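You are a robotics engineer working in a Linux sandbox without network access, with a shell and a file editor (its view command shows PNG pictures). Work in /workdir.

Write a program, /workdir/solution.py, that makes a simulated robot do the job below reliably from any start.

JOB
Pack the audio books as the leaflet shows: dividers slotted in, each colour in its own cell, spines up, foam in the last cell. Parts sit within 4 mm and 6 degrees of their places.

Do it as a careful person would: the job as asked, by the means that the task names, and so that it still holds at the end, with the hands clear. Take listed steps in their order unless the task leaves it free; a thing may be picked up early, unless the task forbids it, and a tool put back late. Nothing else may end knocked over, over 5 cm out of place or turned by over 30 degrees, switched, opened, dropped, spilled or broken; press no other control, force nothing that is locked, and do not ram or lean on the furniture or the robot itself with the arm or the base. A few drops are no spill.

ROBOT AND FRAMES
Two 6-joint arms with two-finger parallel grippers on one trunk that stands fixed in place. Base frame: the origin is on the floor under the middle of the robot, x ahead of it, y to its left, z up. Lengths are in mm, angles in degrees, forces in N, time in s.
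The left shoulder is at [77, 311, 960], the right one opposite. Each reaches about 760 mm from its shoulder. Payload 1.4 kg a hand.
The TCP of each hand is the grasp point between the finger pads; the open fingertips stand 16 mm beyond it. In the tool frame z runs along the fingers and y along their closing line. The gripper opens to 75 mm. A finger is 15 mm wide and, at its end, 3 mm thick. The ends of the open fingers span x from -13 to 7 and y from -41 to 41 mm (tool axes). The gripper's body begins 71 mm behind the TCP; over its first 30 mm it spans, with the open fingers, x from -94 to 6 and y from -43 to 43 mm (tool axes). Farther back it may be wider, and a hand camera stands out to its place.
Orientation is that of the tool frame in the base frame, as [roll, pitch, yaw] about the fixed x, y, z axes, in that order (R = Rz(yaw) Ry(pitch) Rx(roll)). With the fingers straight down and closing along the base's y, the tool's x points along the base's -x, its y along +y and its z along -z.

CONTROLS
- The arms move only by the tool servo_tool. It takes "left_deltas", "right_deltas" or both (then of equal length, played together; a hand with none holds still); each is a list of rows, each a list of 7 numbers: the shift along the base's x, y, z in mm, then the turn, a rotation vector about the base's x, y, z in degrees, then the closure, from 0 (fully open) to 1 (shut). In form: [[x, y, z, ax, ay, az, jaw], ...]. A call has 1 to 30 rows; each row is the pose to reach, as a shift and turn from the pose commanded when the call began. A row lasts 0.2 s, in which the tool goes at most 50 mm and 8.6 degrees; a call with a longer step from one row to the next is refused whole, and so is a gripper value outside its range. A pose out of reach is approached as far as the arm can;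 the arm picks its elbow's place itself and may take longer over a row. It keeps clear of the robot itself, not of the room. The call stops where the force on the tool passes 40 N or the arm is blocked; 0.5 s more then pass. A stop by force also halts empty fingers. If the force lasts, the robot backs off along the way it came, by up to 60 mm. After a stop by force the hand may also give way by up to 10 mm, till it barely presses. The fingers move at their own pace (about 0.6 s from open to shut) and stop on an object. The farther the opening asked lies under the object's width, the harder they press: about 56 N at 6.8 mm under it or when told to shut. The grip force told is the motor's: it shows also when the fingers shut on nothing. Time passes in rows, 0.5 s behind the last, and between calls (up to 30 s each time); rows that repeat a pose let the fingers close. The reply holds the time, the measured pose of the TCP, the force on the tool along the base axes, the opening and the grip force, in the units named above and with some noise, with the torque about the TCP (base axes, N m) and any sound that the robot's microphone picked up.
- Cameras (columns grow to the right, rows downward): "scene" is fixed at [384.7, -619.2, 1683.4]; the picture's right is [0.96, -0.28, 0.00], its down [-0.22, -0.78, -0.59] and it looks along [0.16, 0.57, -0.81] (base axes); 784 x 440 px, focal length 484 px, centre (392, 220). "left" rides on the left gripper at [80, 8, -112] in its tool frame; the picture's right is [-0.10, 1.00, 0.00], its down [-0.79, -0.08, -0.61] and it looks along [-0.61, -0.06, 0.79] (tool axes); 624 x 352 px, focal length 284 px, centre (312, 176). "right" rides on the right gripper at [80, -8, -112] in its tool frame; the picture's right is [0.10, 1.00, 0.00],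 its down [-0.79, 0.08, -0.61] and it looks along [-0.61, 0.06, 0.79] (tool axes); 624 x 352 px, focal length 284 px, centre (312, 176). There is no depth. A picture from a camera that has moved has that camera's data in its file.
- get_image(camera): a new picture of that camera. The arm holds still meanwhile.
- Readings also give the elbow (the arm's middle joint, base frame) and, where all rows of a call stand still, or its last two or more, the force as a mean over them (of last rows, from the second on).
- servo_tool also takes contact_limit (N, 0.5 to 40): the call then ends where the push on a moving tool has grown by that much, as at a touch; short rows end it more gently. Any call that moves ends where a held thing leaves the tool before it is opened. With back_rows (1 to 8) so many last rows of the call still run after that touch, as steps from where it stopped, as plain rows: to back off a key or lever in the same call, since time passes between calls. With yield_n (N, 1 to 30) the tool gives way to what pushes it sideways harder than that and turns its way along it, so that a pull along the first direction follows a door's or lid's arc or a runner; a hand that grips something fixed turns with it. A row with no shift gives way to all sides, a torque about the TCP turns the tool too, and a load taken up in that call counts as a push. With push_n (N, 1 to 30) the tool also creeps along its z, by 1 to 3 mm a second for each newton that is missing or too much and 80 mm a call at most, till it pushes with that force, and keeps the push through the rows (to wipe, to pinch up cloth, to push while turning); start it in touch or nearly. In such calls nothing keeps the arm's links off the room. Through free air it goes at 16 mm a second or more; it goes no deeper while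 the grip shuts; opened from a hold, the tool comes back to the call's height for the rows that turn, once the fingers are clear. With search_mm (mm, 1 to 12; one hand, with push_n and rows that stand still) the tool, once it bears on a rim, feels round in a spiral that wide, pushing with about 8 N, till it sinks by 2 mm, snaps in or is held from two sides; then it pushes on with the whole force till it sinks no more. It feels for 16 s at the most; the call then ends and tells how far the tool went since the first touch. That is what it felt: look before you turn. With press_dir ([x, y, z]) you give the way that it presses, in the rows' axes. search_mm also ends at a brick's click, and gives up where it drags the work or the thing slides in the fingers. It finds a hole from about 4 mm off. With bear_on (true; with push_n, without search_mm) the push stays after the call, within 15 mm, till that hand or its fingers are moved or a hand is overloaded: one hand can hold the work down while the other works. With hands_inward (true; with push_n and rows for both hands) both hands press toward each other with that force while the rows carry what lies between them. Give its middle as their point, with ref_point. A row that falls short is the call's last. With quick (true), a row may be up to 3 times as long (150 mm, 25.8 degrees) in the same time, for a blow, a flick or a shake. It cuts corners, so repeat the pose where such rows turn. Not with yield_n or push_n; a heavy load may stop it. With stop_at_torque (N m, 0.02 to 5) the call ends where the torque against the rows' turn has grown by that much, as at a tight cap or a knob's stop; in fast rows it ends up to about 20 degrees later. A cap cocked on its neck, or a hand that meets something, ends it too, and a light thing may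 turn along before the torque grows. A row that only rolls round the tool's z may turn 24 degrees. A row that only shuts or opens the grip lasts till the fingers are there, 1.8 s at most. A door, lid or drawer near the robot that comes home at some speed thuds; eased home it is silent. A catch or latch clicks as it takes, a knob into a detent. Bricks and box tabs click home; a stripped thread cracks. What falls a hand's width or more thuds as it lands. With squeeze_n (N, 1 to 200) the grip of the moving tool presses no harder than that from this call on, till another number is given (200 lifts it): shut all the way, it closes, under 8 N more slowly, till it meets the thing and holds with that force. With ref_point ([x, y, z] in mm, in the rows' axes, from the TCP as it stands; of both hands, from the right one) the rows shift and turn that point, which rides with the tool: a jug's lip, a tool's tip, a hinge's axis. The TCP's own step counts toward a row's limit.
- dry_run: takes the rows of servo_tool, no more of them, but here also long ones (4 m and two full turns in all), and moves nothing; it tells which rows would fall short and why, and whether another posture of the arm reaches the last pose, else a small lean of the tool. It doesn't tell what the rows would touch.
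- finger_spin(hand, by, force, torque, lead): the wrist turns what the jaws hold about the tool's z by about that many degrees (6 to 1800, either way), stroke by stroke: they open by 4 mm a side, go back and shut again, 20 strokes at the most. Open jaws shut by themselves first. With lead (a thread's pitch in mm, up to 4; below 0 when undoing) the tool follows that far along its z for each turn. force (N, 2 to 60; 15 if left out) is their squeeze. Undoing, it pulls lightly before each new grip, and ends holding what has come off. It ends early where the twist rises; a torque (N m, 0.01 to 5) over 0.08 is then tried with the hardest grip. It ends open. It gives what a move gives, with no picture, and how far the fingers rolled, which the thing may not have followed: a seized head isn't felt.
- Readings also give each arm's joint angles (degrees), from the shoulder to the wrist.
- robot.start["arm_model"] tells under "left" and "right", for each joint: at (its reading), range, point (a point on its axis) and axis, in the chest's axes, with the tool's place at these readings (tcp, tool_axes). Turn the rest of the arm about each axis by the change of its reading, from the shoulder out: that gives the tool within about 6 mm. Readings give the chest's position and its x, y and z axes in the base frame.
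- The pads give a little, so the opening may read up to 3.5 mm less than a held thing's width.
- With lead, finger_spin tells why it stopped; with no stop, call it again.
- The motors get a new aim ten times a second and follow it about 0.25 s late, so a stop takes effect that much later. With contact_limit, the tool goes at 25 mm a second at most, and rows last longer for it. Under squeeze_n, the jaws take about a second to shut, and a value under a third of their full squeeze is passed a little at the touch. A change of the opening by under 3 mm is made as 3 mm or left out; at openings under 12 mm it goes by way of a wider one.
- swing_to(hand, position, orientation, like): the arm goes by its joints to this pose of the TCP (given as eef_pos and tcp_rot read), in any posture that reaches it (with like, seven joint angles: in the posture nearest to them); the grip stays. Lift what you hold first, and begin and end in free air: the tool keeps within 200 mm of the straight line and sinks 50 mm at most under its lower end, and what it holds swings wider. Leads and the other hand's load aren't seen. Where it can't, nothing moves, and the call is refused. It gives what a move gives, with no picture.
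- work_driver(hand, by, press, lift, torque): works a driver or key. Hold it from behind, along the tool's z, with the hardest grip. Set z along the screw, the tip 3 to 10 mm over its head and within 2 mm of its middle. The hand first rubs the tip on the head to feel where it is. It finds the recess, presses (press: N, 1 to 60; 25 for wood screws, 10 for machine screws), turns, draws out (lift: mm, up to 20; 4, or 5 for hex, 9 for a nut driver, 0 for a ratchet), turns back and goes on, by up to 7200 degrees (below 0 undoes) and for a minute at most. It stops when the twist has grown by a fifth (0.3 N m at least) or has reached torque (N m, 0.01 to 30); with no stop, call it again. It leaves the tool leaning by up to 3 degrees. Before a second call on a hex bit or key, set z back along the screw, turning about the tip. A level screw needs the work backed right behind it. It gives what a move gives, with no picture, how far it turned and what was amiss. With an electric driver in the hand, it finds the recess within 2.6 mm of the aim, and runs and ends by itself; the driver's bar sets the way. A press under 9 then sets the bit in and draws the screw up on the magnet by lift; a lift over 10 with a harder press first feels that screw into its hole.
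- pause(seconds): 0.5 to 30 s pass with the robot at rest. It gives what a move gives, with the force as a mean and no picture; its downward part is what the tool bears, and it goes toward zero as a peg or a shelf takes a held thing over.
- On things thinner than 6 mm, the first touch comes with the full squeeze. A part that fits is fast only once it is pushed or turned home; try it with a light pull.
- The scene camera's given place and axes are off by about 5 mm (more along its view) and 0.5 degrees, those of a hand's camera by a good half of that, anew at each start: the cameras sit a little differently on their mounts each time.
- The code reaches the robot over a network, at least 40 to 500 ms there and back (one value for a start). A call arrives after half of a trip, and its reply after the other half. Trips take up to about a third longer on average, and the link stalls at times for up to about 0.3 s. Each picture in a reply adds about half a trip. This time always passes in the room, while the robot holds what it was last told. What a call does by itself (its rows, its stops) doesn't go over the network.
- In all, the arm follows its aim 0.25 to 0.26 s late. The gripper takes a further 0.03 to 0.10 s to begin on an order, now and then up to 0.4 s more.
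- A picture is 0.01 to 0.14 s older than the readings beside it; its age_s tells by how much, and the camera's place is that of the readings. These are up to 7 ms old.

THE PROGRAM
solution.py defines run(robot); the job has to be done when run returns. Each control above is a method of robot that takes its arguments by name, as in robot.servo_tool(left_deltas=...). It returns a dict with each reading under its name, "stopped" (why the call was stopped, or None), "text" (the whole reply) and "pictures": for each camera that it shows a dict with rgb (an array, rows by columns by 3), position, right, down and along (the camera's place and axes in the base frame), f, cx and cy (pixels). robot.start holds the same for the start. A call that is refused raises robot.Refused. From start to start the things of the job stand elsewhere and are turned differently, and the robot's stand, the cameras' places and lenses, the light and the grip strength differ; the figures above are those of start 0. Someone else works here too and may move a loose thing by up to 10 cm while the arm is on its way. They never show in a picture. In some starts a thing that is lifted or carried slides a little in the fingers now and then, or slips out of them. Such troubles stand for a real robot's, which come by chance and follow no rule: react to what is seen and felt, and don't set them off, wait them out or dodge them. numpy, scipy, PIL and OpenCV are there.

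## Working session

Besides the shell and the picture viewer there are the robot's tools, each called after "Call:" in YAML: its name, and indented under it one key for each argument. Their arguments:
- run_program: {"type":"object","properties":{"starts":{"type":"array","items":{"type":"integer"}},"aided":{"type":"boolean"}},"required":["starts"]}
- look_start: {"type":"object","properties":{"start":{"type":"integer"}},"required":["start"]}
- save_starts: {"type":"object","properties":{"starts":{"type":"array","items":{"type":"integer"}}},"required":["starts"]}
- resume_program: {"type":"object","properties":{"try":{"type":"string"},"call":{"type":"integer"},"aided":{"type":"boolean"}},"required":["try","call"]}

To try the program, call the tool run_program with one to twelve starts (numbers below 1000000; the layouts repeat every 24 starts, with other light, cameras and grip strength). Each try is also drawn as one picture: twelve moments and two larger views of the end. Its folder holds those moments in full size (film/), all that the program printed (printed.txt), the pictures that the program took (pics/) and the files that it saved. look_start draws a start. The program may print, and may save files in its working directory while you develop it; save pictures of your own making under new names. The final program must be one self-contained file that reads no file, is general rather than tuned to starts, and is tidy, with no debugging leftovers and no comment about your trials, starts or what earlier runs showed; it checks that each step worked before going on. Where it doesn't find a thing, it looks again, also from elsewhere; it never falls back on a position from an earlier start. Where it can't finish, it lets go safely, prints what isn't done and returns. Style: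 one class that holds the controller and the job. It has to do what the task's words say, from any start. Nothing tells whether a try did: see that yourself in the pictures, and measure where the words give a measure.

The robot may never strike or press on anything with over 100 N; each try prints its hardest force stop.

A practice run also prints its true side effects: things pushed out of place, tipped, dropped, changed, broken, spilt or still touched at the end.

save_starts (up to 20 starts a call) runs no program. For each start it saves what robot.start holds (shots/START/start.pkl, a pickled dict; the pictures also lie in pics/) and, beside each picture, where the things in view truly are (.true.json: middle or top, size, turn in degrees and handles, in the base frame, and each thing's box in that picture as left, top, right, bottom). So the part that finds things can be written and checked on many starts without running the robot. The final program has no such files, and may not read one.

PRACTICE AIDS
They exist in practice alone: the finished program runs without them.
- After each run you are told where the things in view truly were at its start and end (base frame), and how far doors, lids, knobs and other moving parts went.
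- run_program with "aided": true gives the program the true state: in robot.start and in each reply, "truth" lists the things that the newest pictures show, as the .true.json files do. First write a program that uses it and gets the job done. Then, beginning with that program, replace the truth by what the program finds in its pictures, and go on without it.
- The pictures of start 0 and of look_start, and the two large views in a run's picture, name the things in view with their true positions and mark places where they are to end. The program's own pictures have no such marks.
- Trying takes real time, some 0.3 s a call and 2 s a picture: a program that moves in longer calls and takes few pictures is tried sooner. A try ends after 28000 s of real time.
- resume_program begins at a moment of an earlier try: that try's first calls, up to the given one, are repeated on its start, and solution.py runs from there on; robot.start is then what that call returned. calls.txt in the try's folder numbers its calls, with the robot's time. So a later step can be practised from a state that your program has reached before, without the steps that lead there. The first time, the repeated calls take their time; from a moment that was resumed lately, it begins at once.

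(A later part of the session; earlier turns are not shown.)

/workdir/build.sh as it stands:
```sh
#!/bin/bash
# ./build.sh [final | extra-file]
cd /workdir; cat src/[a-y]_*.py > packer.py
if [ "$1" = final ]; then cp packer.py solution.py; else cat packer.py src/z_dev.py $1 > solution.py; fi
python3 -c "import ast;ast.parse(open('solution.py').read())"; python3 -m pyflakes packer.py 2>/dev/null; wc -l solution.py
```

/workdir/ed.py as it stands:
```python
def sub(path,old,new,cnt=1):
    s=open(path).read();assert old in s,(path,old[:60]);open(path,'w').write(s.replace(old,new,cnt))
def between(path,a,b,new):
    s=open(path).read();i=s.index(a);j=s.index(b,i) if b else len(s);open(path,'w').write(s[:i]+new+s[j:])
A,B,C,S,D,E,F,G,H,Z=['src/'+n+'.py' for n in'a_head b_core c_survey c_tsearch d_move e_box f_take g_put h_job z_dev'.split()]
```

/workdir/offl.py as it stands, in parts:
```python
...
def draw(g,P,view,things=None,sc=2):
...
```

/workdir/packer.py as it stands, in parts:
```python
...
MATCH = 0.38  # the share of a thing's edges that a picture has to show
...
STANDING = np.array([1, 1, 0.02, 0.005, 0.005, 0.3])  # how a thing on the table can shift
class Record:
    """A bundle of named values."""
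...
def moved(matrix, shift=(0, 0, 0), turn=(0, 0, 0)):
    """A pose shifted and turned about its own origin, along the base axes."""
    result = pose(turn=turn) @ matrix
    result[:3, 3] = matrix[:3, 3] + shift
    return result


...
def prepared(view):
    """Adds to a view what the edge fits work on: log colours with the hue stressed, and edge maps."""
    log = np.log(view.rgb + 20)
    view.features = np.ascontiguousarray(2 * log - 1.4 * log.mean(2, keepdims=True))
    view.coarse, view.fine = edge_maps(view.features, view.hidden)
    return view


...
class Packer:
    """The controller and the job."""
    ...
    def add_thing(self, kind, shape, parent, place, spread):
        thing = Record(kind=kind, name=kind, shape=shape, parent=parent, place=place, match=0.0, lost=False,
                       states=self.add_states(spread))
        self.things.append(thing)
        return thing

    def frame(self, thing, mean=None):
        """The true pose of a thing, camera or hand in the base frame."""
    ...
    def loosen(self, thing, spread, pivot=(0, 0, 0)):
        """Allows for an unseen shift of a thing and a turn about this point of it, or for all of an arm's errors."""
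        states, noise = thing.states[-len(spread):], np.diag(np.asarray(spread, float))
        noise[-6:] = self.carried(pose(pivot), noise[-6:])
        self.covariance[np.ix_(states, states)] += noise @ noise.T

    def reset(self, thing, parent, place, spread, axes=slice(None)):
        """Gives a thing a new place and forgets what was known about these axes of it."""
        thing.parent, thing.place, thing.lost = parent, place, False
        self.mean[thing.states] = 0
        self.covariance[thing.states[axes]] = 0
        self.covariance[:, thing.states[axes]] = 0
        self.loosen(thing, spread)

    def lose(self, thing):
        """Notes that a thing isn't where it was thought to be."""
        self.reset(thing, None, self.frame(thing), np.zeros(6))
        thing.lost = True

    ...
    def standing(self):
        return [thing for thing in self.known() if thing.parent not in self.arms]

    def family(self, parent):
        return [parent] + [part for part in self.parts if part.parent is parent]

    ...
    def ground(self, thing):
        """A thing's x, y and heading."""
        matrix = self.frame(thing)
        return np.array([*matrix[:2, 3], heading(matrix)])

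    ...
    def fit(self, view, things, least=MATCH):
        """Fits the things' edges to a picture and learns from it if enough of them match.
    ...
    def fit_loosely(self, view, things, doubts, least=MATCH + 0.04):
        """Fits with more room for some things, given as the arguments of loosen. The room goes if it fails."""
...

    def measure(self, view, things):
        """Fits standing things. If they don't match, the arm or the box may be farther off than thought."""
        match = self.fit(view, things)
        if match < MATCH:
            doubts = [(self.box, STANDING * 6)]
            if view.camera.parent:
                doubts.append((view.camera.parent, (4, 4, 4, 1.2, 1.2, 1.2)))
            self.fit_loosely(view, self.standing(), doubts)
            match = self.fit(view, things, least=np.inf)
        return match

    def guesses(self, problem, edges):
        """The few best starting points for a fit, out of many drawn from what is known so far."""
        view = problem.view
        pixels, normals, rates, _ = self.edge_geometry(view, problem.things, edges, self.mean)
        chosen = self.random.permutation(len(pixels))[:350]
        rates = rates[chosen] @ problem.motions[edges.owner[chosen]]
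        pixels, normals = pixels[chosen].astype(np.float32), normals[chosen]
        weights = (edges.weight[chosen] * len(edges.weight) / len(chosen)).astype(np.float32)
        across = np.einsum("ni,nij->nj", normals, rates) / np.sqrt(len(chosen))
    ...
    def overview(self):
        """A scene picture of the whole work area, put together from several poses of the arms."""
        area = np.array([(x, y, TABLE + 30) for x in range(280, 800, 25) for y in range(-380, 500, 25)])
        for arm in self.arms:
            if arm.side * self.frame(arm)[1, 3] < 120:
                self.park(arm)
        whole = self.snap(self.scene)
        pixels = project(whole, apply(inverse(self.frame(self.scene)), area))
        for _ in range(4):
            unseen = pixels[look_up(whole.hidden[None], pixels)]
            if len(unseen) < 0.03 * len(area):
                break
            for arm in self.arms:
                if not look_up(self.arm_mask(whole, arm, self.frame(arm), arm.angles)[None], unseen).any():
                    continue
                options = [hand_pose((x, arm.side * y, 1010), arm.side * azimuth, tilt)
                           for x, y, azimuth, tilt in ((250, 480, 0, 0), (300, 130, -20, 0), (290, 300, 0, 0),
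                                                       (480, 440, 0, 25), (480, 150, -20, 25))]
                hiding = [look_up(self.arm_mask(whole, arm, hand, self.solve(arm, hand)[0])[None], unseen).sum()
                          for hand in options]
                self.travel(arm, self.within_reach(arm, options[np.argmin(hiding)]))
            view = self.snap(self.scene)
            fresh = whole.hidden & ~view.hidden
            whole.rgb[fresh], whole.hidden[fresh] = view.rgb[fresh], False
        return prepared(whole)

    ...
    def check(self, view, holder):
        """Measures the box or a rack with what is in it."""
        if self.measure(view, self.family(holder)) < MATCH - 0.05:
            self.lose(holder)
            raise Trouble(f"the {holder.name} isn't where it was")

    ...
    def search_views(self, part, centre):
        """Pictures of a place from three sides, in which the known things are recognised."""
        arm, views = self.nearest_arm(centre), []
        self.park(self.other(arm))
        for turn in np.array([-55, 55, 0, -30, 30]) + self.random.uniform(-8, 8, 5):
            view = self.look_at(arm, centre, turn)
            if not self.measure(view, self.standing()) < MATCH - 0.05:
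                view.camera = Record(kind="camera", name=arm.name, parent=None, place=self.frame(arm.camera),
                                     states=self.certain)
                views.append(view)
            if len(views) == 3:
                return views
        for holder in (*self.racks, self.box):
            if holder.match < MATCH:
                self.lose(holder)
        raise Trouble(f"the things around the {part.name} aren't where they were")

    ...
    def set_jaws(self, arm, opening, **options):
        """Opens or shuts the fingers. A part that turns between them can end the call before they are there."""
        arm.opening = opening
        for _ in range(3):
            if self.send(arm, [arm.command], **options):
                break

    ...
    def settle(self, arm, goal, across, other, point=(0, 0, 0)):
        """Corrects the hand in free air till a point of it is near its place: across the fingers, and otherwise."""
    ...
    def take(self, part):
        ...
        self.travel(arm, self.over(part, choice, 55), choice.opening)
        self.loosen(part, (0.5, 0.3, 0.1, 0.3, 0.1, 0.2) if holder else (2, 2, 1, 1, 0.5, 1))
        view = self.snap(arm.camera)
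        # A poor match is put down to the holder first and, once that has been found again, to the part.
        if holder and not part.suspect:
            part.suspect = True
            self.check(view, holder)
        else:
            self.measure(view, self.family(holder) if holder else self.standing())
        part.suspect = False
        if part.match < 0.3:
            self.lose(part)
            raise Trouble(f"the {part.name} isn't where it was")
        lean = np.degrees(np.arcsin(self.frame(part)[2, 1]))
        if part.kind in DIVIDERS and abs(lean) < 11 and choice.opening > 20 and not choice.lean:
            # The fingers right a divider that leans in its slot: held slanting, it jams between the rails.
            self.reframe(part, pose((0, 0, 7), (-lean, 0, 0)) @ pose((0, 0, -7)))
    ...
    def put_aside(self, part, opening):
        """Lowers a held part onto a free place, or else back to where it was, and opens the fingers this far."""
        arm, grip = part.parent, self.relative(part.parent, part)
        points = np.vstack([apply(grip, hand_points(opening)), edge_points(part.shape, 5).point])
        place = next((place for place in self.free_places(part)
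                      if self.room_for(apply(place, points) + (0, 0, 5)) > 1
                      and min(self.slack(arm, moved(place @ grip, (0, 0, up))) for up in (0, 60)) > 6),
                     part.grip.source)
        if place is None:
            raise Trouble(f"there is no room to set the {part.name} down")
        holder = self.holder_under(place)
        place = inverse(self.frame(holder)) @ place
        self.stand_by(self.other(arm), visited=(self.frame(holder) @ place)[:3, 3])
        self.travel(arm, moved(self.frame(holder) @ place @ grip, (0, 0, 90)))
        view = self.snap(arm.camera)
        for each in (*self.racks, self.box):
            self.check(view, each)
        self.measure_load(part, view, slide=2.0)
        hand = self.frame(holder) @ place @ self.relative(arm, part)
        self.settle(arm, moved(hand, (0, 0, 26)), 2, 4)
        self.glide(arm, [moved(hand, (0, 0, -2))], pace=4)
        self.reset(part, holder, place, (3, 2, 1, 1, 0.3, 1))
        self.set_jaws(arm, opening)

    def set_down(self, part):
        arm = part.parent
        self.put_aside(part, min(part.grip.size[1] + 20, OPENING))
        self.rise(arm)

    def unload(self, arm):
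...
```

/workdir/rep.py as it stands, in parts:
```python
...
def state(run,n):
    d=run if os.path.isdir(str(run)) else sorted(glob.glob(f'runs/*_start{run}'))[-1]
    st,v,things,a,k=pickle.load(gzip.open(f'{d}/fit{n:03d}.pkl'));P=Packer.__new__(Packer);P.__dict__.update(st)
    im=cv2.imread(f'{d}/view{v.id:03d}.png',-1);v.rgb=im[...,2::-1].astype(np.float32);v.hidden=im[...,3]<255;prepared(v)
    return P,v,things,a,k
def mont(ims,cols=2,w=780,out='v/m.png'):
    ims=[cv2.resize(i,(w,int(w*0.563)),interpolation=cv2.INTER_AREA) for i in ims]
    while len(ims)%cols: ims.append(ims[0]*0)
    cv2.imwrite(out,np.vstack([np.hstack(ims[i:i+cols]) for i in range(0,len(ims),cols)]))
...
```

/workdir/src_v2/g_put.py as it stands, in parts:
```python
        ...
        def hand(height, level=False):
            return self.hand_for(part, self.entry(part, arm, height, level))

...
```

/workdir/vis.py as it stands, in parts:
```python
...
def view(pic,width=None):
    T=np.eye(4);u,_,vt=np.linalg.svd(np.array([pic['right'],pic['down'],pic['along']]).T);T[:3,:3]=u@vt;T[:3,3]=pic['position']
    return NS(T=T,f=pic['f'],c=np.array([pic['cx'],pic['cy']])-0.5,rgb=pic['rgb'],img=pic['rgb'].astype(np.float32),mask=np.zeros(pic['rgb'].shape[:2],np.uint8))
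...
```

View /workdir/v/m.png

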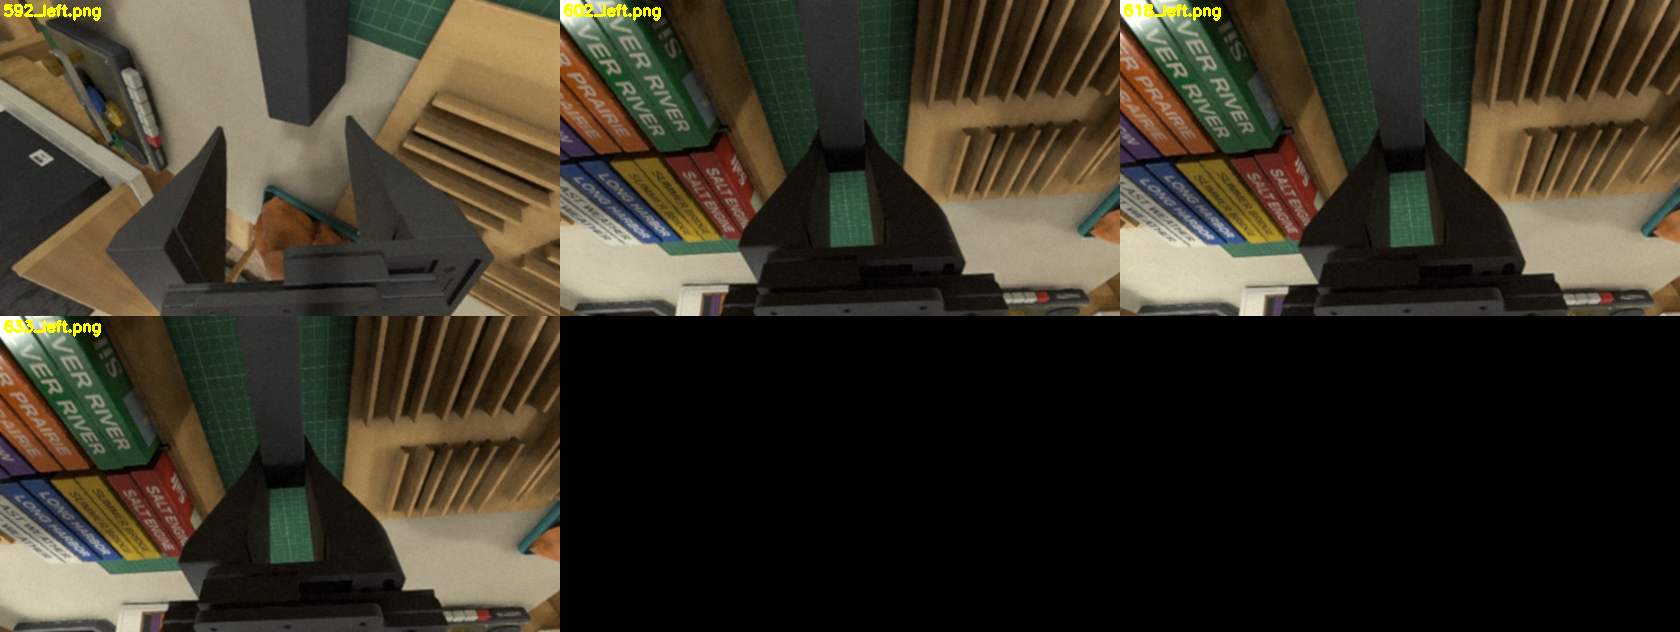

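```bash
cd /workdir && n=$(grep -n "REGRIP" runs/053_start546/log.txt | head -1 | cut -d: -f1); tail -n +$n runs/053_start546/log.txt | grep -v "      try\|      fit\|   glide\|closed" | cut -c1-150 | head -62; echo; n=$(grep -n "rack isn't" runs/053_start543/log.txt | head -1 | cut -d: -f1); sed -n "$((n-5)),$((n+12))p" runs/053_start543/log.txt | cut -c1-150
```

```text
REGRIP cross divider left at=[-68.    0.   46.8] tilt=8 lean=0 roll=0 open=22 serves=True cost=8 #115
   seen [-122.9   42.5   86.8] [111.5  42.2 103.1] in hand [-64.4  -0.1  48.3  -0.  172.    0.1] #118
   settle [-116.7   41.    60.3] [117.6  40.9  78.8] #123
   wiggle [-116.    40.2   57.8] [118.2  39.8  77.6] #125
   seen [-117.6   39.7   57.9] [116.6  38.8  77.2] in hand [-63.7  -0.1  48.4  -0.1 171.9   0.2] #127
Trying again: the cross divider caught on the rim
   seen [-116.4   40.8   85.7] [117.9  40.8 105. ] in hand [-63.7  -0.1  48.6  -0.1 172.3   0.2] #131
   settle [-117.5   40.7   60.2] [116.8  41.   78.2] #132
   wiggle [-116.5   41.    56.9] [117.7  40.9  76.5] #134
   seen [-117.5   40.5   57.9] [116.8  40.4  76.5] in hand [-63.7  -0.1  48.2  -0.1 172.    0.3] #136
Trying again: the cross divider caught on the rim
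   seen [-116.6   41.1   86.7] [117.9  41.7 102.1] in hand [-63.9  -0.1  48.   -0.1 171.6   0.3] #140
   settle [-116.4   41.2   60.8] [118.   41.7  77.9] #141
   wiggle [-116.6   41.6   58.5] [117.8  41.5  75.6] #143
   seen [-116.8   41.1   57.9] [117.5  40.6  76.1] in hand [-64.   -0.1  48.4  -0.1 171.8   0.3] #145
Trying again: the cross divider caught on the rim
   seen [-115.5   41.2   87.6] [118.8  41.1 105.6] in hand [-64.   -0.1  48.2  -0.1 172.    0.3] #149
   settle [-116.6   41.7   61.2] [117.7  41.2  79.2] #154
   wiggle [-115.6   40.7   57.5] [118.7  41.7  75.9] #156
   seen [-116.6   41.1   57.6] [117.7  42.3  75.1] in hand [-63.5  -0.1  48.6  -0.2 171.8   0.3] #158
Trying again: the cross divider caught on the rim
   seen [-119.8   40.9   86. ] [114.6  41.  103.6] in hand [-58.8  -0.1  48.2  -0.3 171.9   0.2] #162
   settle [-115.7   40.7   62.2] [118.6  40.6  80.9] #168
   seen [-116.5   40.2   46.1] [117.6  39.2  66.6] in hand [-59.   -0.1  48.6  -0.3 172.3   0.4] #171
   seen [-117.7   40.8   42.3] [117.3  40.4  41.3] in hand [-59.1  -0.1  49.   -0.4 172.1   0.5] #174
   seen [-117.4   40.5   11.2] [117.6  40.8  11. ] in hand [-58.7  -0.   47.4  -0.5 172.    0.6] #177
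INSPECT cross divider m=0.79 [ 0.3 -0.6  1.9 -1.6 -0.   0.2] True #181
GRIP cross divider right at=[-68.    0.   46.8] tilt=8 lean=0 roll=0 open=22 serves=True cost=8 #181
   seen [-118.3   -1.7   88.7] [116.1  -0.7 106.2] in hand [-70.9   0.6  45.8   0.1 172.2  -1. ] #191
   settle [-117.3   -0.1   62.1] [117.1  -0.1  79.7] #194
   seen [-118.    -0.2   47.7] [116.4  -1.   65. ] in hand [-70.6   0.9  45.9  -0.  172.1  -1.7] #197
   seen [-118.7   -0.3   45.3] [116.3  -0.6  47. ] in hand [-70.4   1.   45.9   0.  172.1  -1.8] #200
   seen [-117.9   -0.6   10.8] [117.1  -0.6  13.4] in hand [-70.4   1.   45.7   0.  172.6  -1.8] #203
INSPECT cross divider m=0.67 [ 1.2  0.1  1.7  1.4  0.4 -0.1] True #207
GRIP cross divider right at=[-68.    0.   46.8] tilt=8 lean=0 roll=0 open=22 serves=True cost=8 #207
   seen [-121.   -42.8   88.8] [113.9 -41.5  93.2] in hand [-69.1   0.6  46.5   0.2 169.2  -0.7] #217
   settle [-115.7  -41.1   61.3] [118.6 -42.5  79.1] #221
   seen [-117.3  -41.1   48.9] [117.2 -41.2  64.8] in hand [-69.2   0.8  46.6   0.1 168.6  -1.1] #224
   seen [-119.   -41.1   43.7] [116.  -40.1  45. ] in hand [-69.1   1.   47.6   0.1 168.6  -1.5] #227
   seen [-117.8  -41.6   11.3] [117.2 -41.4  11.7] in hand [-68.6   0.9  46.6   0.1 168.5  -1.5] #230
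INSPECT cross divider m=0.68 [-0.2  0.6  2.4  0.8  0.2 -0.3] True #234
GRIP red cassette left at=[ 0.   0.  68.5] tilt=5 lean=0 roll=0 open=36 serves=True cost=5 #234
   seen [ 13.8  55.2 123.9] [120.9  55.2 144.4] in hand [  1.8  -0.1  65.8  -0.1 176.3   0. ] #245
   settle [ 9.5 55.4 85.8] [117.4  55.8 101.4] #249
   seen [ 8.4 54.6 50.9] [116.1  55.2  67.6] in hand [  2.2  -0.1  65.8   0.  176.8  -0. ] #252
   seen [ 7.4 55.1 61.5] [116.2  55.7  68.1] in hand [  2.9  -0.2  65.9   0.1 177.7   0.1] #255
Trying again: the far end of the red cassette doesn't go in
   seen [ 12.2  57.7 115. ] [120.   59.  130.6] in hand [  2.1  -0.3  67.6   0.1 177.5   0.1] #259
   settle [ 9.2 55.3 83.3] [117.2  55.6  98.5] #262
   seen [ 9.  55.7 51.9] [116.8  56.5  67.8] in hand [  2.6  -0.3  67.3   0.2 177.5   0.1] #265
   seen [ 7.5 56.1 61.4] [116.4  56.3  67.3] in hand [  2.7  -0.4  67.4   0.2 177.5   0.1] #268
Trying again: the far end of the red cassette doesn't go in
   seen [ 10.2  57.7 111.9] [118.2  58.5 126.8] in hand [  2.1  -0.4  68.8   0.3 177.3   0.1] #272
   settle [ 8.3 56.  82.4] [116.3  55.9  97.5] #273
   seen [ 8.7 56.7 51.9] [116.5  57.3  67.8] in hand [  2.6  -0.5  68.    0.4 177.5   0.1] #276
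   seen [ 1.5 55.2 33.9] [110.5  55.4  34.8] in hand [  2.3  -0.5  69.5   0.4 177.8   0.1] #279
   wiggle [ 5.6 52.2 17.5] [114.6  52.4  18.9] #281
   wiggle [ 5.2 52.7 17.4] [114.2  53.3  18.8] #283
   wiggle [ 5.4 52.2 17.3] [114.4  52.6  18.8] #285
   seen [ 3.8 53.  18.2] [112.9  53.4  19. ] in hand [  3.2  -0.5  68.9   0.4 177.6   0.1] #287
INSPECT red cassette m=0.78 [-0.   1.4 -0.1  0.2  0.2  0.1] True #291
GRIP red cassette right at=[-20.    0.   69.5] tilt=24 lean=0 roll=0 open=36 serves=True cost=24 #291

INSPECT orange cassette m=0.82 [-0.5  0.2 -0.5 -1.1 -0.4 -0.6] True #458
GRIP orange cassette right at=[-12.    0.   69.4] tilt=18 lean=0 roll=0 open=36 serves=True cost=18 #458
      fit 438 view 184 right rackx2 m=0.34 z=2.7
      fit 439 view 184 right rackx22 m=0.36 z=1.4
      fit 440 view 184 right rackx2 m=0.33 z=1.3
Trying again: the right rack isn't where it was
      fit 441 view 185 scene rackx2 m=0.71 z=0.6
      fit 442 view 185 scene rackx2 m=0.71 z=1.2
      fit 443 view 185 scene rackx2 m=0.71 z=1.5
      fit 444 view 185 scene rackx2 m=0.71 z=1.7
      fit 445 view 185 scene rackx2 m=0.70 z=1.9
      fit 446 view 185 scene rackx2 m=0.70 z=3.8
   place right rack [ 489.7 -207.5   -0.1] False
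      fit 447 view 187 right rackx2 m=0.39 z=2.2
GRIP orange cassette right at=[-12.    0.   69.4] tilt=18 lean=0 roll=0 open=36 serves=True cost=18 #468
      fit 448 view 188 right rackx2 m=0.33 z=2.0
      fit 449 view 188 right rackx22 m=0.35 z=1.9
      fit 450 view 188 right rackx2 m=0.33 z=2.1
```

```bash
cd /workdir && grep -n "^MATCH" src/a_head.py; python3 rep.py runs/053_start543 438 447 448 2>&1 | tail -4; for r in 049 050 053; do for d in runs/${r}_start*; do echo -n "$(basename $d | cut -c10-):$(grep -h 'fit.* \(left\|right\) rackx[0-9] ' $d/log.txt | grep -v nan | sed 's/.*m=//; s/ .*//' | sort -n | head -3 | tr '\n' ',') "; done; echo; done
```

```text
49:MATCH = 0.38  # the share of a thing's edges that a picture has to show
438 0.34
447 0.39
448 0.33
516:0.46,0.49,0.50, 517:0.50,0.51,0.52, 518:0.41,0.42,0.43, 519:0.56,0.56,0.57, 520:0.48,0.50,0.53, 521:0.46,0.46,0.48, 522:0.55,0.56,0.59, 523:0.49,0.50,0.51, 524:0.39,0.42,0.42, 525:0.45,0.50,0.50, 526:0.52,0.53,0.53, 527:0.47,0.49,0.50, 
528:0.44,0.45,0.45, 529:0.58,0.59,0.59, 530:0.40,0.42,0.45, 531:0.49,0.51,0.51, 532:0.45,0.46,0.46, 533:0.48,0.51,0.54, 534:0.45,0.48,0.52, 535:0.44,0.46,0.46, 536:0.45,0.45,0.47, 537:0.52,0.52,0.53, 538:0.34,0.36,0.37, 539:0.49,0.49,0.51, 
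540:0.53,0.55,0.55, 541:0.51,0.53,0.54, 542:0.42,0.49,0.50, 543:0.33,0.33,0.33, 544:0.35,0.35,0.35, 545:0.58,0.59,0.59, 546:0.51,0.55,0.55, 547:0.37,0.37,0.39, 548:0.53,0.54,0.55, 549:0.53,0.55,0.56, 550:0.43,0.44,0.46, 551:0.37,0.37,0.40, 
```

View /workdir/v/m.png

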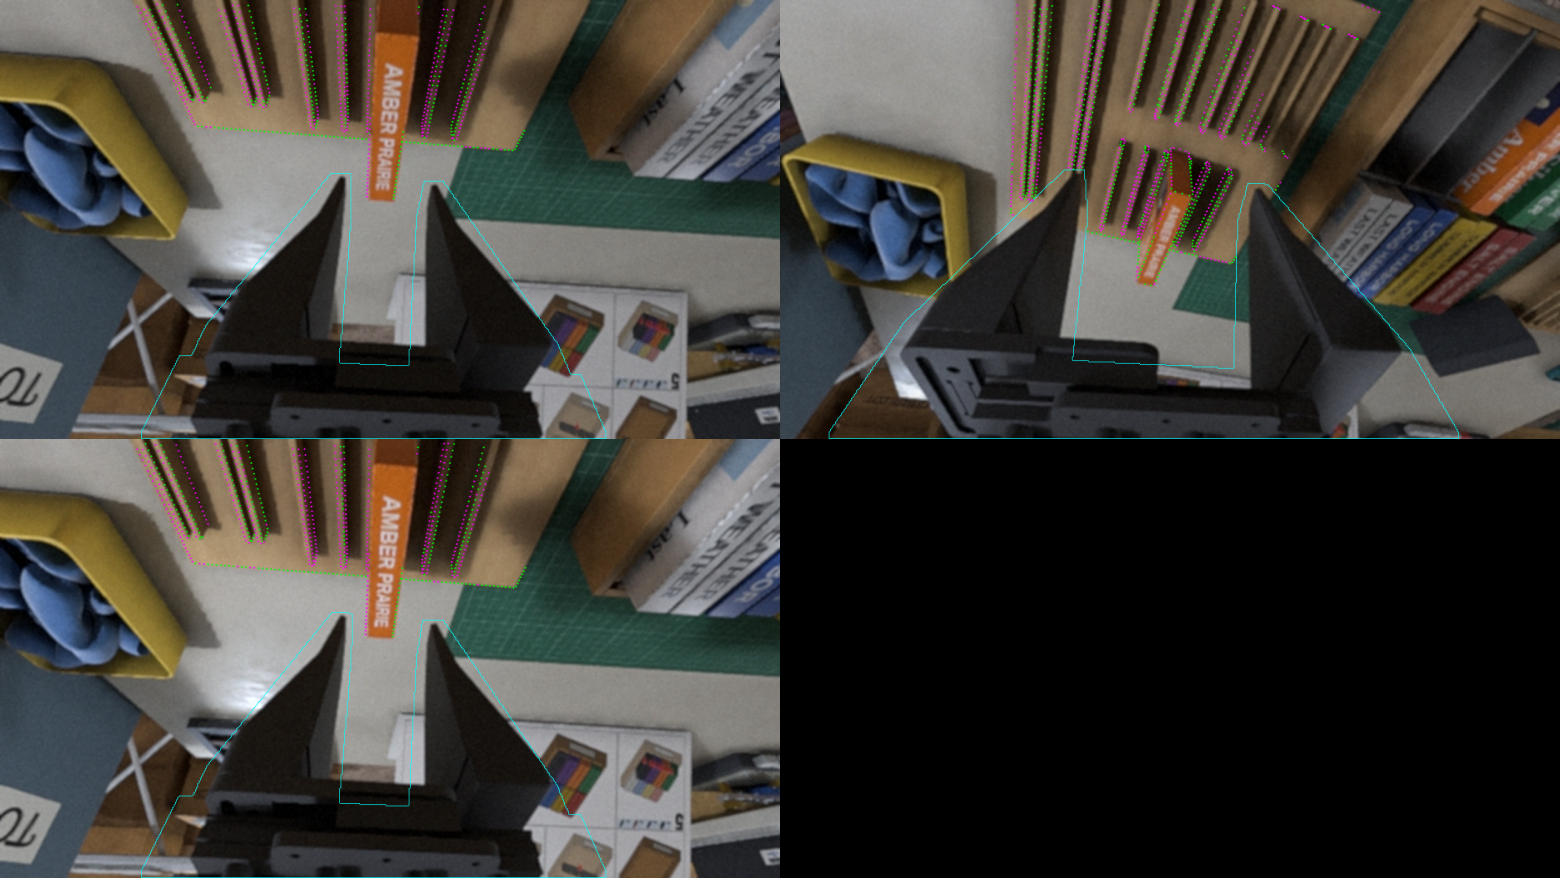

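```bash
cd /workdir && cat rep.py | head -30; cat > t52.py <<'E'
"""Match of racks in hand views: at the true place, and displaced as by someone."""
import os,sys
os.environ['OMP_NUM_THREADS']=os.environ['OPENBLAS_NUM_THREADS']='1'
from offl import *
import types,gzip,re
cv2.setNumThreads(1)
g={};exec(compile(open('packer.py').read(),'packer','exec'),g);globals().update(g)
m=types.ModuleType('packer_rec');sys.modules['packer_rec']=m;m.Record=Record
rng=np.random.default_rng(1)
def load(d,n):
    st,v,things,a,k=pickle.load(gzip.open(f'{d}/fit{n:03d}.pkl'))
    P=Packer.__new__(Packer);P.__dict__.update(st);im=cv2.imread(f'{d}/view{v.id:03d}.png',-1)
    return P,prepared(Record(camera=v.camera,focal=v.focal,centre=v.centre,rgb=im[...,2::-1].astype(np.float32),hidden=im[...,3]<255)),things
for d in sys.argv[1:]:
    seen=set();rows=[]
    for l in open(d+'/log.txt'):
        x=re.match(r'\s+fit (\d+) view (\d+) (left|right) rackx(\d) m=(0\S+)',l)
        if x and x[2] not in seen and int(x[4])<=4: seen.add(x[2]);rows.append((int(x[1]),float(x[5])))
    for n,m0 in rows[-5:]:
        P,v,things=load(d,n);rack=things[0];kept=P.mean.copy(),P.covariance.copy(),rack.place.copy();o=[]
        t=P.fit(v,things,np.inf);own=[round(x.match,2) for x in things]
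        for _ in range(6):
            r,a=rng.uniform(25,100),rng.uniform(0,6.28);yaw=rng.normal()*rng.choice([0,5])
            P.mean,P.covariance=kept[0].copy(),kept[1].copy();rack.place=moved(kept[2],(r*np.cos(a),r*np.sin(a),0),(0,0,yaw))
            o.append(P.measure(v,things))
        print(d[-3:],n,len(things),f'{t:.2f}',*own,'|',*[f'{x:.2f}' for x in o],flush=True)
E
(python3 t52.py runs/053_start54[0-5] > o1.txt 2>&1 & python3 t52.py runs/053_start54[6-9] runs/053_start551 runs/050_start538 > o2.txt 2>&1; wait); cat o1.txt o2.txt | grep "^54[347]\|^538\|^551"; cat o1.txt o2.txt | sed 's/.*|//' | tr ' ' '\n' | grep "^0" | python3 -c "
import sys,numpy as np
x=np.array([float(l) for l in sys.stdin]);print(len(x),[(t,round(float((x>=t).mean()),3)) for t in (0.2,0.24,0.27,0.3,0.33,0.38,0.45)])"
```

```text
from offl import *
import types,gzip,os
g={};exec(compile(open('packer.py').read(),'packer','exec'),g);globals().update(g)
m=types.ModuleType('packer_rec');sys.modules['packer_rec']=m;m.Record=Record
def state(run,n):
    d=run if os.path.isdir(str(run)) else sorted(glob.glob(f'runs/*_start{run}'))[-1]
    st,v,things,a,k=pickle.load(gzip.open(f'{d}/fit{n:03d}.pkl'));P=Packer.__new__(Packer);P.__dict__.update(st)
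    im=cv2.imread(f'{d}/view{v.id:03d}.png',-1);v.rgb=im[...,2::-1].astype(np.float32);v.hidden=im[...,3]<255;prepared(v)
    return P,v,things,a,k
def mont(ims,cols=2,w=780,out='v/m.png'):
    ims=[cv2.resize(i,(w,int(w*0.563)),interpolation=cv2.INTER_AREA) for i in ims]
    while len(ims)%cols: ims.append(ims[0]*0)
    cv2.imwrite(out,np.vstack([np.hstack(ims[i:i+cols]) for i in range(0,len(ims),cols)]))
if __name__=='__main__':
    ims=[]
    for n in sys.argv[2:]:
        P,v,things,a,k=state(sys.argv[1],int(n));print(n,round(P.fit(v,things,0.0),2));ims.append(draw(g,P,v,things))
    mont(ims,min(2,len(ims)))
543 438 2 0.34 0.33 0.49 | 0.29 0.19 0.17 0.17 0.21 0.18
543 447 2 0.39 0.37 0.56 | 0.20 0.31 0.32 0.33 0.30 0.32
543 448 2 0.33 0.32 0.44 | 0.35 0.16 0.20 0.22 0.17 0.15
543 473 3 0.52 0.51 0.62 0.52 | 0.20 0.22 0.19 0.23 0.26 0.23
543 496 2 0.51 0.49 0.66 | 0.19 0.20 0.26 0.14 0.17 0.18
544 426 3 0.36 0.34 0.52 0.33 | 0.17 0.16 0.22 0.32 0.31 0.24
544 439 3 0.37 0.36 0.55 0.31 | 0.32 0.18 0.17 0.18 0.22 0.32
544 464 2 0.43 0.4 0.54 | 0.15 0.09 0.10 0.11 0.18 0.18
544 487 3 0.57 0.56 0.55 0.63 | 0.29 0.36 0.23 0.19 0.21 0.26
544 511 2 0.56 0.55 0.7 | 0.21 0.24 0.24 0.17 0.44 0.44
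547 381 4 0.42 0.39 nan 0.66 0.41 | 0.24 0.21 0.15 0.29 0.26 0.16
547 404 3 0.37 0.37 0.28 0.45 | 0.23 0.24 0.23 0.23 0.37 0.24
547 429 2 0.37 0.35 0.61 | 0.26 0.23 0.20 0.25 0.25 0.19
547 454 3 0.60 0.58 0.78 0.66 | 0.36 0.37 0.24 0.34 0.32 0.31
547 477 2 0.58 0.57 0.71 | 0.28 0.26 0.47 0.34 0.24 0.31
551 512 1 0.41 0.41 | 0.18 0.24 0.18 0.16 0.23 0.19
551 516 1 0.40 0.4 | 0.14 0.17 0.14 0.20 0.17 0.22
551 520 1 0.40 0.4 | 0.12 0.15 0.20 0.13 0.14 0.15
551 524 1 0.37 0.37 | 0.19 0.21 0.18 0.12 0.18 0.18
551 530 1 0.40 0.4 | 0.19 0.23 0.30 0.16 0.15 0.20
538 460 3 0.51 0.49 0.66 0.59 | 0.25 0.19 0.26 0.16 0.16 0.18
538 467 3 0.50 0.49 0.65 0.62 | 0.16 0.17 0.19 0.19 0.15 0.22
538 490 2 0.47 0.46 0.5 | 0.12 0.38 0.16 0.20 0.21 0.15
538 497 2 0.47 0.46 0.64 | 0.22 0.23 0.15 0.17 0.16 0.24
538 522 1 0.45 0.45 | 0.17 0.15 0.21 0.14 0.15 0.15
360 [(0.2, 0.719), (0.24, 0.467), (0.27, 0.314), (0.3, 0.244), (0.33, 0.181), (0.38, 0.092), (0.45, 0.033)]
```

```bash
cd /workdir && for r in 049 050 053; do for d in runs/${r}_start*; do sed '/^SURVEY/q' $d/log.txt | grep 'fit.* \(left\|right\) rackx' | sed 's/.*m=//; s/ .*//' | sort -n | head -1; done; done | sort -n | head -5 | tr '\n' ' '; echo; for r in 049 050 053; do for d in runs/${r}_start*; do grep 'fit.* \(left\|right\) boxx' $d/log.txt | grep -v nan | sed 's/.*m=//; s/ .*//' | sort -n | sed -n 3p; done; done | sort -n | head -12 | tr '\n' ' '; cat > e1.py <<'E'
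from ed import *
sub(B,'''match=0.0, lost=False,
                       states=''','''match=0.0, least=MATCH,
                       lost=False, states=''')
between(B,'    def measure(self, view, things):','    def guesses(','''    def recognise(self, view, things):
        """Fits standing things. If they don't match, the arm or the box may be farther off than thought.

        Returns whether they are about where they should be, or out of sight.
        """
        least = min(thing.least for thing in things)
        match = self.fit(view, things, least)
        if match < least:
            doubts = [(self.box, STANDING * 6)]
            if view.camera.parent:
                doubts.append((view.camera.parent, (4, 4, 4, 1.2, 1.2, 1.2)))
            self.fit_loosely(view, self.standing(), doubts)
            match = self.fit(view, things, least=np.inf)
        return not match < least - 0.05

''')
sub(C,'if self.measure(view, self.family(holder)) < MATCH - 0.05:','if not self.recognise(view, self.family(holder)):')
sub(C,'''                continue
            self.loosen(holder, STANDING * 6)''','''                continue
            if holder in self.racks and np.linalg.norm(self.ground(holder)[:2] - (x, y)) < 15:
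                # A false alarm: the thin rails of a rack match poorly in a blurred picture.
                holder.least = max(holder.least - 0.04, MATCH - 0.12)
            self.loosen(holder, STANDING * 6)''')
sub(S,'if not self.measure(view, self.standing()) < MATCH - 0.05:','if self.recognise(view, self.standing()):')
sub(S,'holder.match < MATCH:','holder.match < holder.least:')
sub(F,'self.measure(view, self.family(holder) if','self.recognise(view, self.family(holder) if')
sub(F,'''        self.settle(arm, moved(hand, (0, 0, 26)), 2, 4)
''','''        try:
            self.settle(arm, moved(hand, (0, 0, 26)), 2, 4)
        except Trouble:
            if self.load(arm) and self.frame(arm)[2, 3] > hand[2, 3] + 30:
                # The part has swung down between the fingers and rests on its place already.
                self.reset(part, holder, place, np.zeros(6))
                self.lose(part)
                self.set_jaws(arm, opening)
            raise
''')
E
PYTHONPATH=. python3 e1.py; ./build.sh; grep -n "measure(" packer.py; python3 lint.py packer.py | tail -3; grep -n "def add_thing" -A6 packer.py
```

```text
0.41 0.43 0.44 0.45 0.46 
0.36 0.37 0.38 0.38 0.40 0.40 0.42 0.43 0.43 0.44 0.44 0.44 2349 solution.py
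unused methods Packer ['__init__']
attrs never read []
long [] triple blank 0 double in class 0
399:    def add_thing(self, kind, shape, parent, place, spread):
400-        thing = Record(kind=kind, name=kind, shape=shape, parent=parent, place=place, match=0.0, least=MATCH,
401-                       lost=False, states=self.add_states(spread))
402-        self.things.append(thing)
403-        return thing
404-
405-    def frame(self, thing, mean=None):
```

```bash
cd /workdir && for r in 049 050 053; do for d in runs/${r}_start*; do echo "$(basename $d | cut -c10-) $(grep 'fit.* \(left\|right\) boxx' $d/log.txt | grep -v nan | awk '{print substr($7,3)"/"$6"/"$2}' | sort -n | head -6 | tr '\n' ' ')"; done; done | sort -k4 | head -8
```

```text
544 0.35/boxx6/207 0.36/boxx14/411 0.36/boxx6/202 0.36/boxx6/212 0.37/boxx14/406 0.37/boxx6/213 
538 0.32/boxx12/352 0.36/boxx14/392 0.37/boxx6/201 0.38/boxx14/397 0.38/boxx14/402 0.39/boxx14/388 
551 0.34/boxx5/187 0.36/boxx5/182 0.38/boxx13/372 0.38/boxx5/177 0.38/boxx5/188 0.39/boxx5/178 
517 0.37/boxx19/497 0.37/boxx19/502 0.38/boxx17/453 0.42/boxx17/445 0.42/boxx17/454 0.42/boxx19/492 
528 0.19/boxx1/78 0.20/boxx1/76 0.40/boxx15/427 0.41/boxx6/215 0.42/boxx10/308 0.43/boxx11/335 
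543 0.38/boxx12/340 0.40/boxx15/429 0.40/boxx8/236 0.41/boxx1/74 0.41/boxx14/402 0.41/boxx14/406 
524 0.36/boxx1/46 0.39/boxx18/493 0.42/boxx11/329 0.42/boxx13/369 0.42/boxx17/466 0.42/boxx7/225 
547 0.41/boxx15/420 0.42/boxx11/307 0.43/boxx1/74 0.43/boxx15/416 0.43/boxx16/445 0.44/boxx14/391 
```

```bash
cd /workdir && grep -h "fit \(207\|411\|202\|212\|406\|213\) " runs/053_start544/log.txt; grep -h "fit \(352\|392\|201\) " runs/050_start538/log.txt;  grep -h "fit \(187\|182\|372\) " runs/053_start551/log.txt; python3 - <<'E'
import sys
sys.argv=['x']
exec(open('/workdir/rep.py').read().split("if __name__")[0])
ims=[]
for d,n in (('runs/053_start544',207),('runs/053_start544',411),('runs/050_start538',352),('runs/053_start551',187)):
    P,v,things,a,k=state(d,n);print(n,round(P.fit(v,things,0.0),2),[round(t.match,2) for t in things]);ims.append(draw(g,P,v,things))
mont(ims)
E
```

```text
      fit 202 view 72 right boxx6 m=0.36 z=3.0
      fit 207 view 74 right boxx6 m=0.35 z=2.9
      fit 212 view 76 right boxx6 m=0.36 z=3.2
      fit 213 view 76 right boxx6 m=0.37 z=1.1
      fit 406 view 166 right boxx14 m=0.37 z=2.4
      fit 411 view 168 right boxx14 m=0.36 z=1.9
      fit 201 view 72 right boxx6 m=0.37 z=4.5
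      fit 352 view 142 right boxx12 m=0.32 z=4.9
      fit 392 view 160 right boxx14 m=0.36 z=3.0
      fit 182 view 67 left boxx5 m=0.36 z=3.6
      fit 187 view 69 left boxx5 m=0.34 z=3.6
      fit 372 view 157 left boxx13 m=0.38 z=3.7
207 0.35 [np.float64(0.41), np.float64(0.73), np.float64(0.3), np.float64(0.13), np.float64(0.34), np.float64(0.33)]
411 0.36 [np.float64(0.35), np.float64(0.23), np.float64(0.43), np.float64(0.42), np.float64(0.37), np.float64(nan), np.float64(0.44), np.float64(nan), np.float64(0.72), np.float64(0.14), np.float64(0.4), np.float64(0.21), np.float64(0.43), np.float64(0.24)]
352 0.32 [np.float64(0.12), np.float64(0.12), np.float64(0.33), np.float64(0.37), np.float64(0.22), np.float64(0.44), np.float64(0.31), np.float64(0.4), np.float64(0.19), np.float64(0.45), np.float64(0.25), np.float64(0.5)]
187 0.34 [np.float64(0.42), np.float64(0.39), np.float64(0.22), np.float64(0.17), np.float64(0.37)]
```

View /workdir/v/m.png

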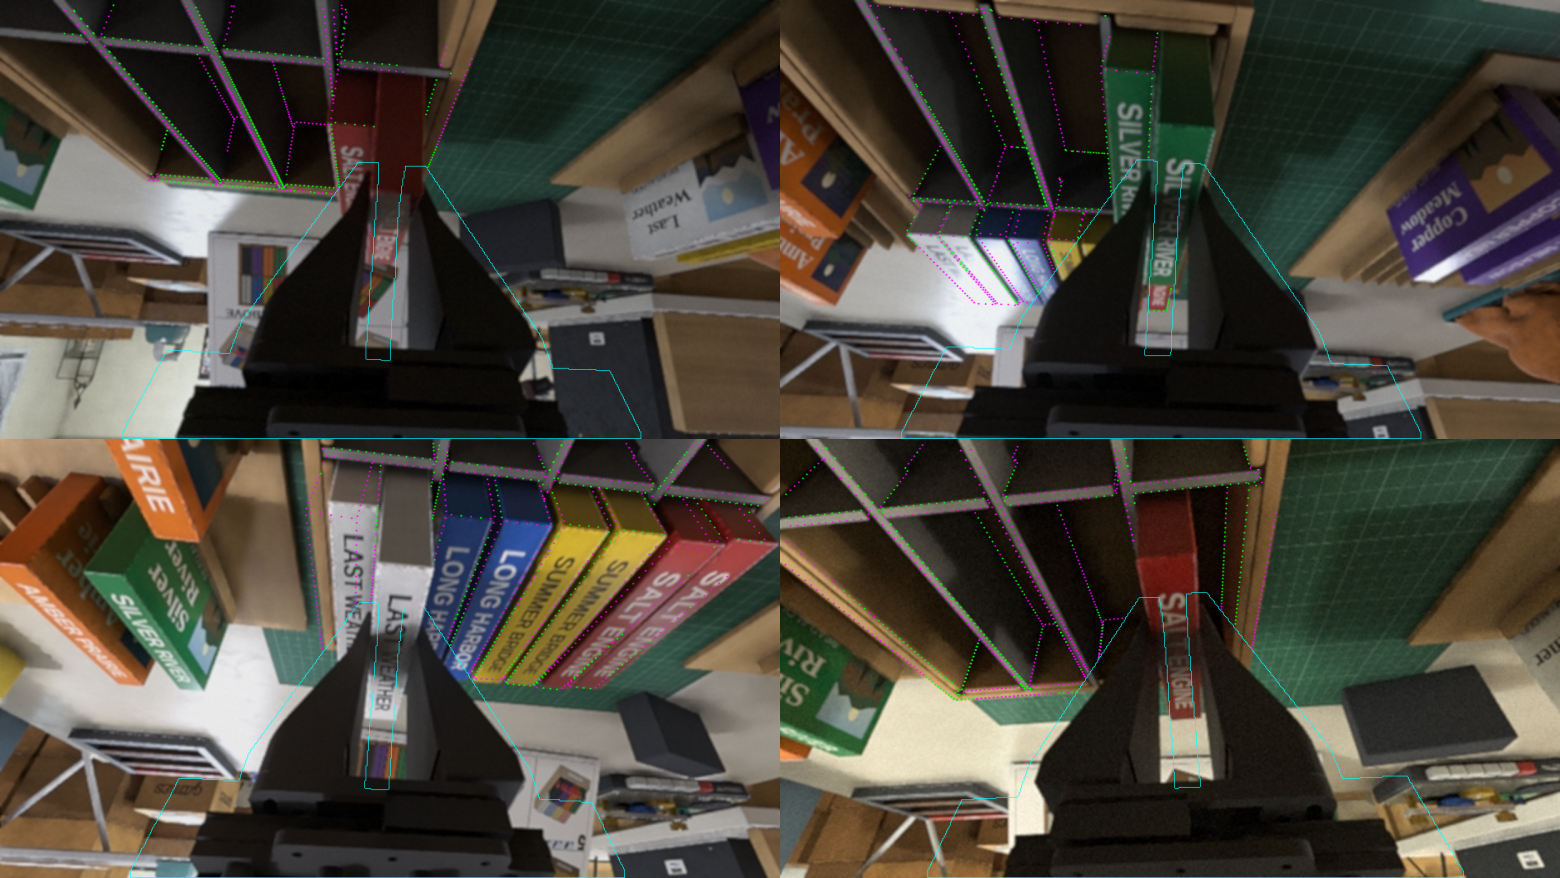

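```bash
cd /workdir && cat > x_blur.py <<'E'
_prep=prepared
def prepared(view):
    if view.camera.parent is not None and not hasattr(view,'features'):
        view.rgb=cv2.GaussianBlur(view.rgb,(0,0),0.9)
    return _prep(view)
E
./build.sh x_blur.py; grep -n "^def prepared" -A22 packer.py
```

```text
2354 solution.py
307:def prepared(view):
308-    """Adds to a view what the edge fits work on: log colours with the hue stressed, and edge maps."""
309-    log = np.log(view.rgb + 20)
310-    view.features = np.ascontiguousarray(2 * log - 1.4 * log.mean(2, keepdims=True))
311-    view.coarse, view.fine = edge_maps(view.features, view.hidden)
312-    return view
313-
314-
315-def hue(rgb):
316-    """Red over green and green over blue, as logarithms."""
317-    return -np.diff(np.log(np.asarray(rgb, np.float32) + 12), axis=-1)
318-
319-
320-def project(view, points):
321-    """Pixels of points that are given in the camera's frame."""
322-    return view.focal * points[..., :2] / np.maximum(points[..., 2:], 1.0) + view.centre
323-
324-
325-def look_up(maps, pixels, layer=0):
326-    """Values of a stack of maps at the nearest pixels; zero outside the picture."""
327-    _, height, width = maps.shape
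328-    column, row = np.rint(pixels[..., 0]).astype(np.int32), np.rint(pixels[..., 1]).astype(np.int32)
329-    inside = (column >= 0) & (column < width) & (row >= 0) & (row < height)
```

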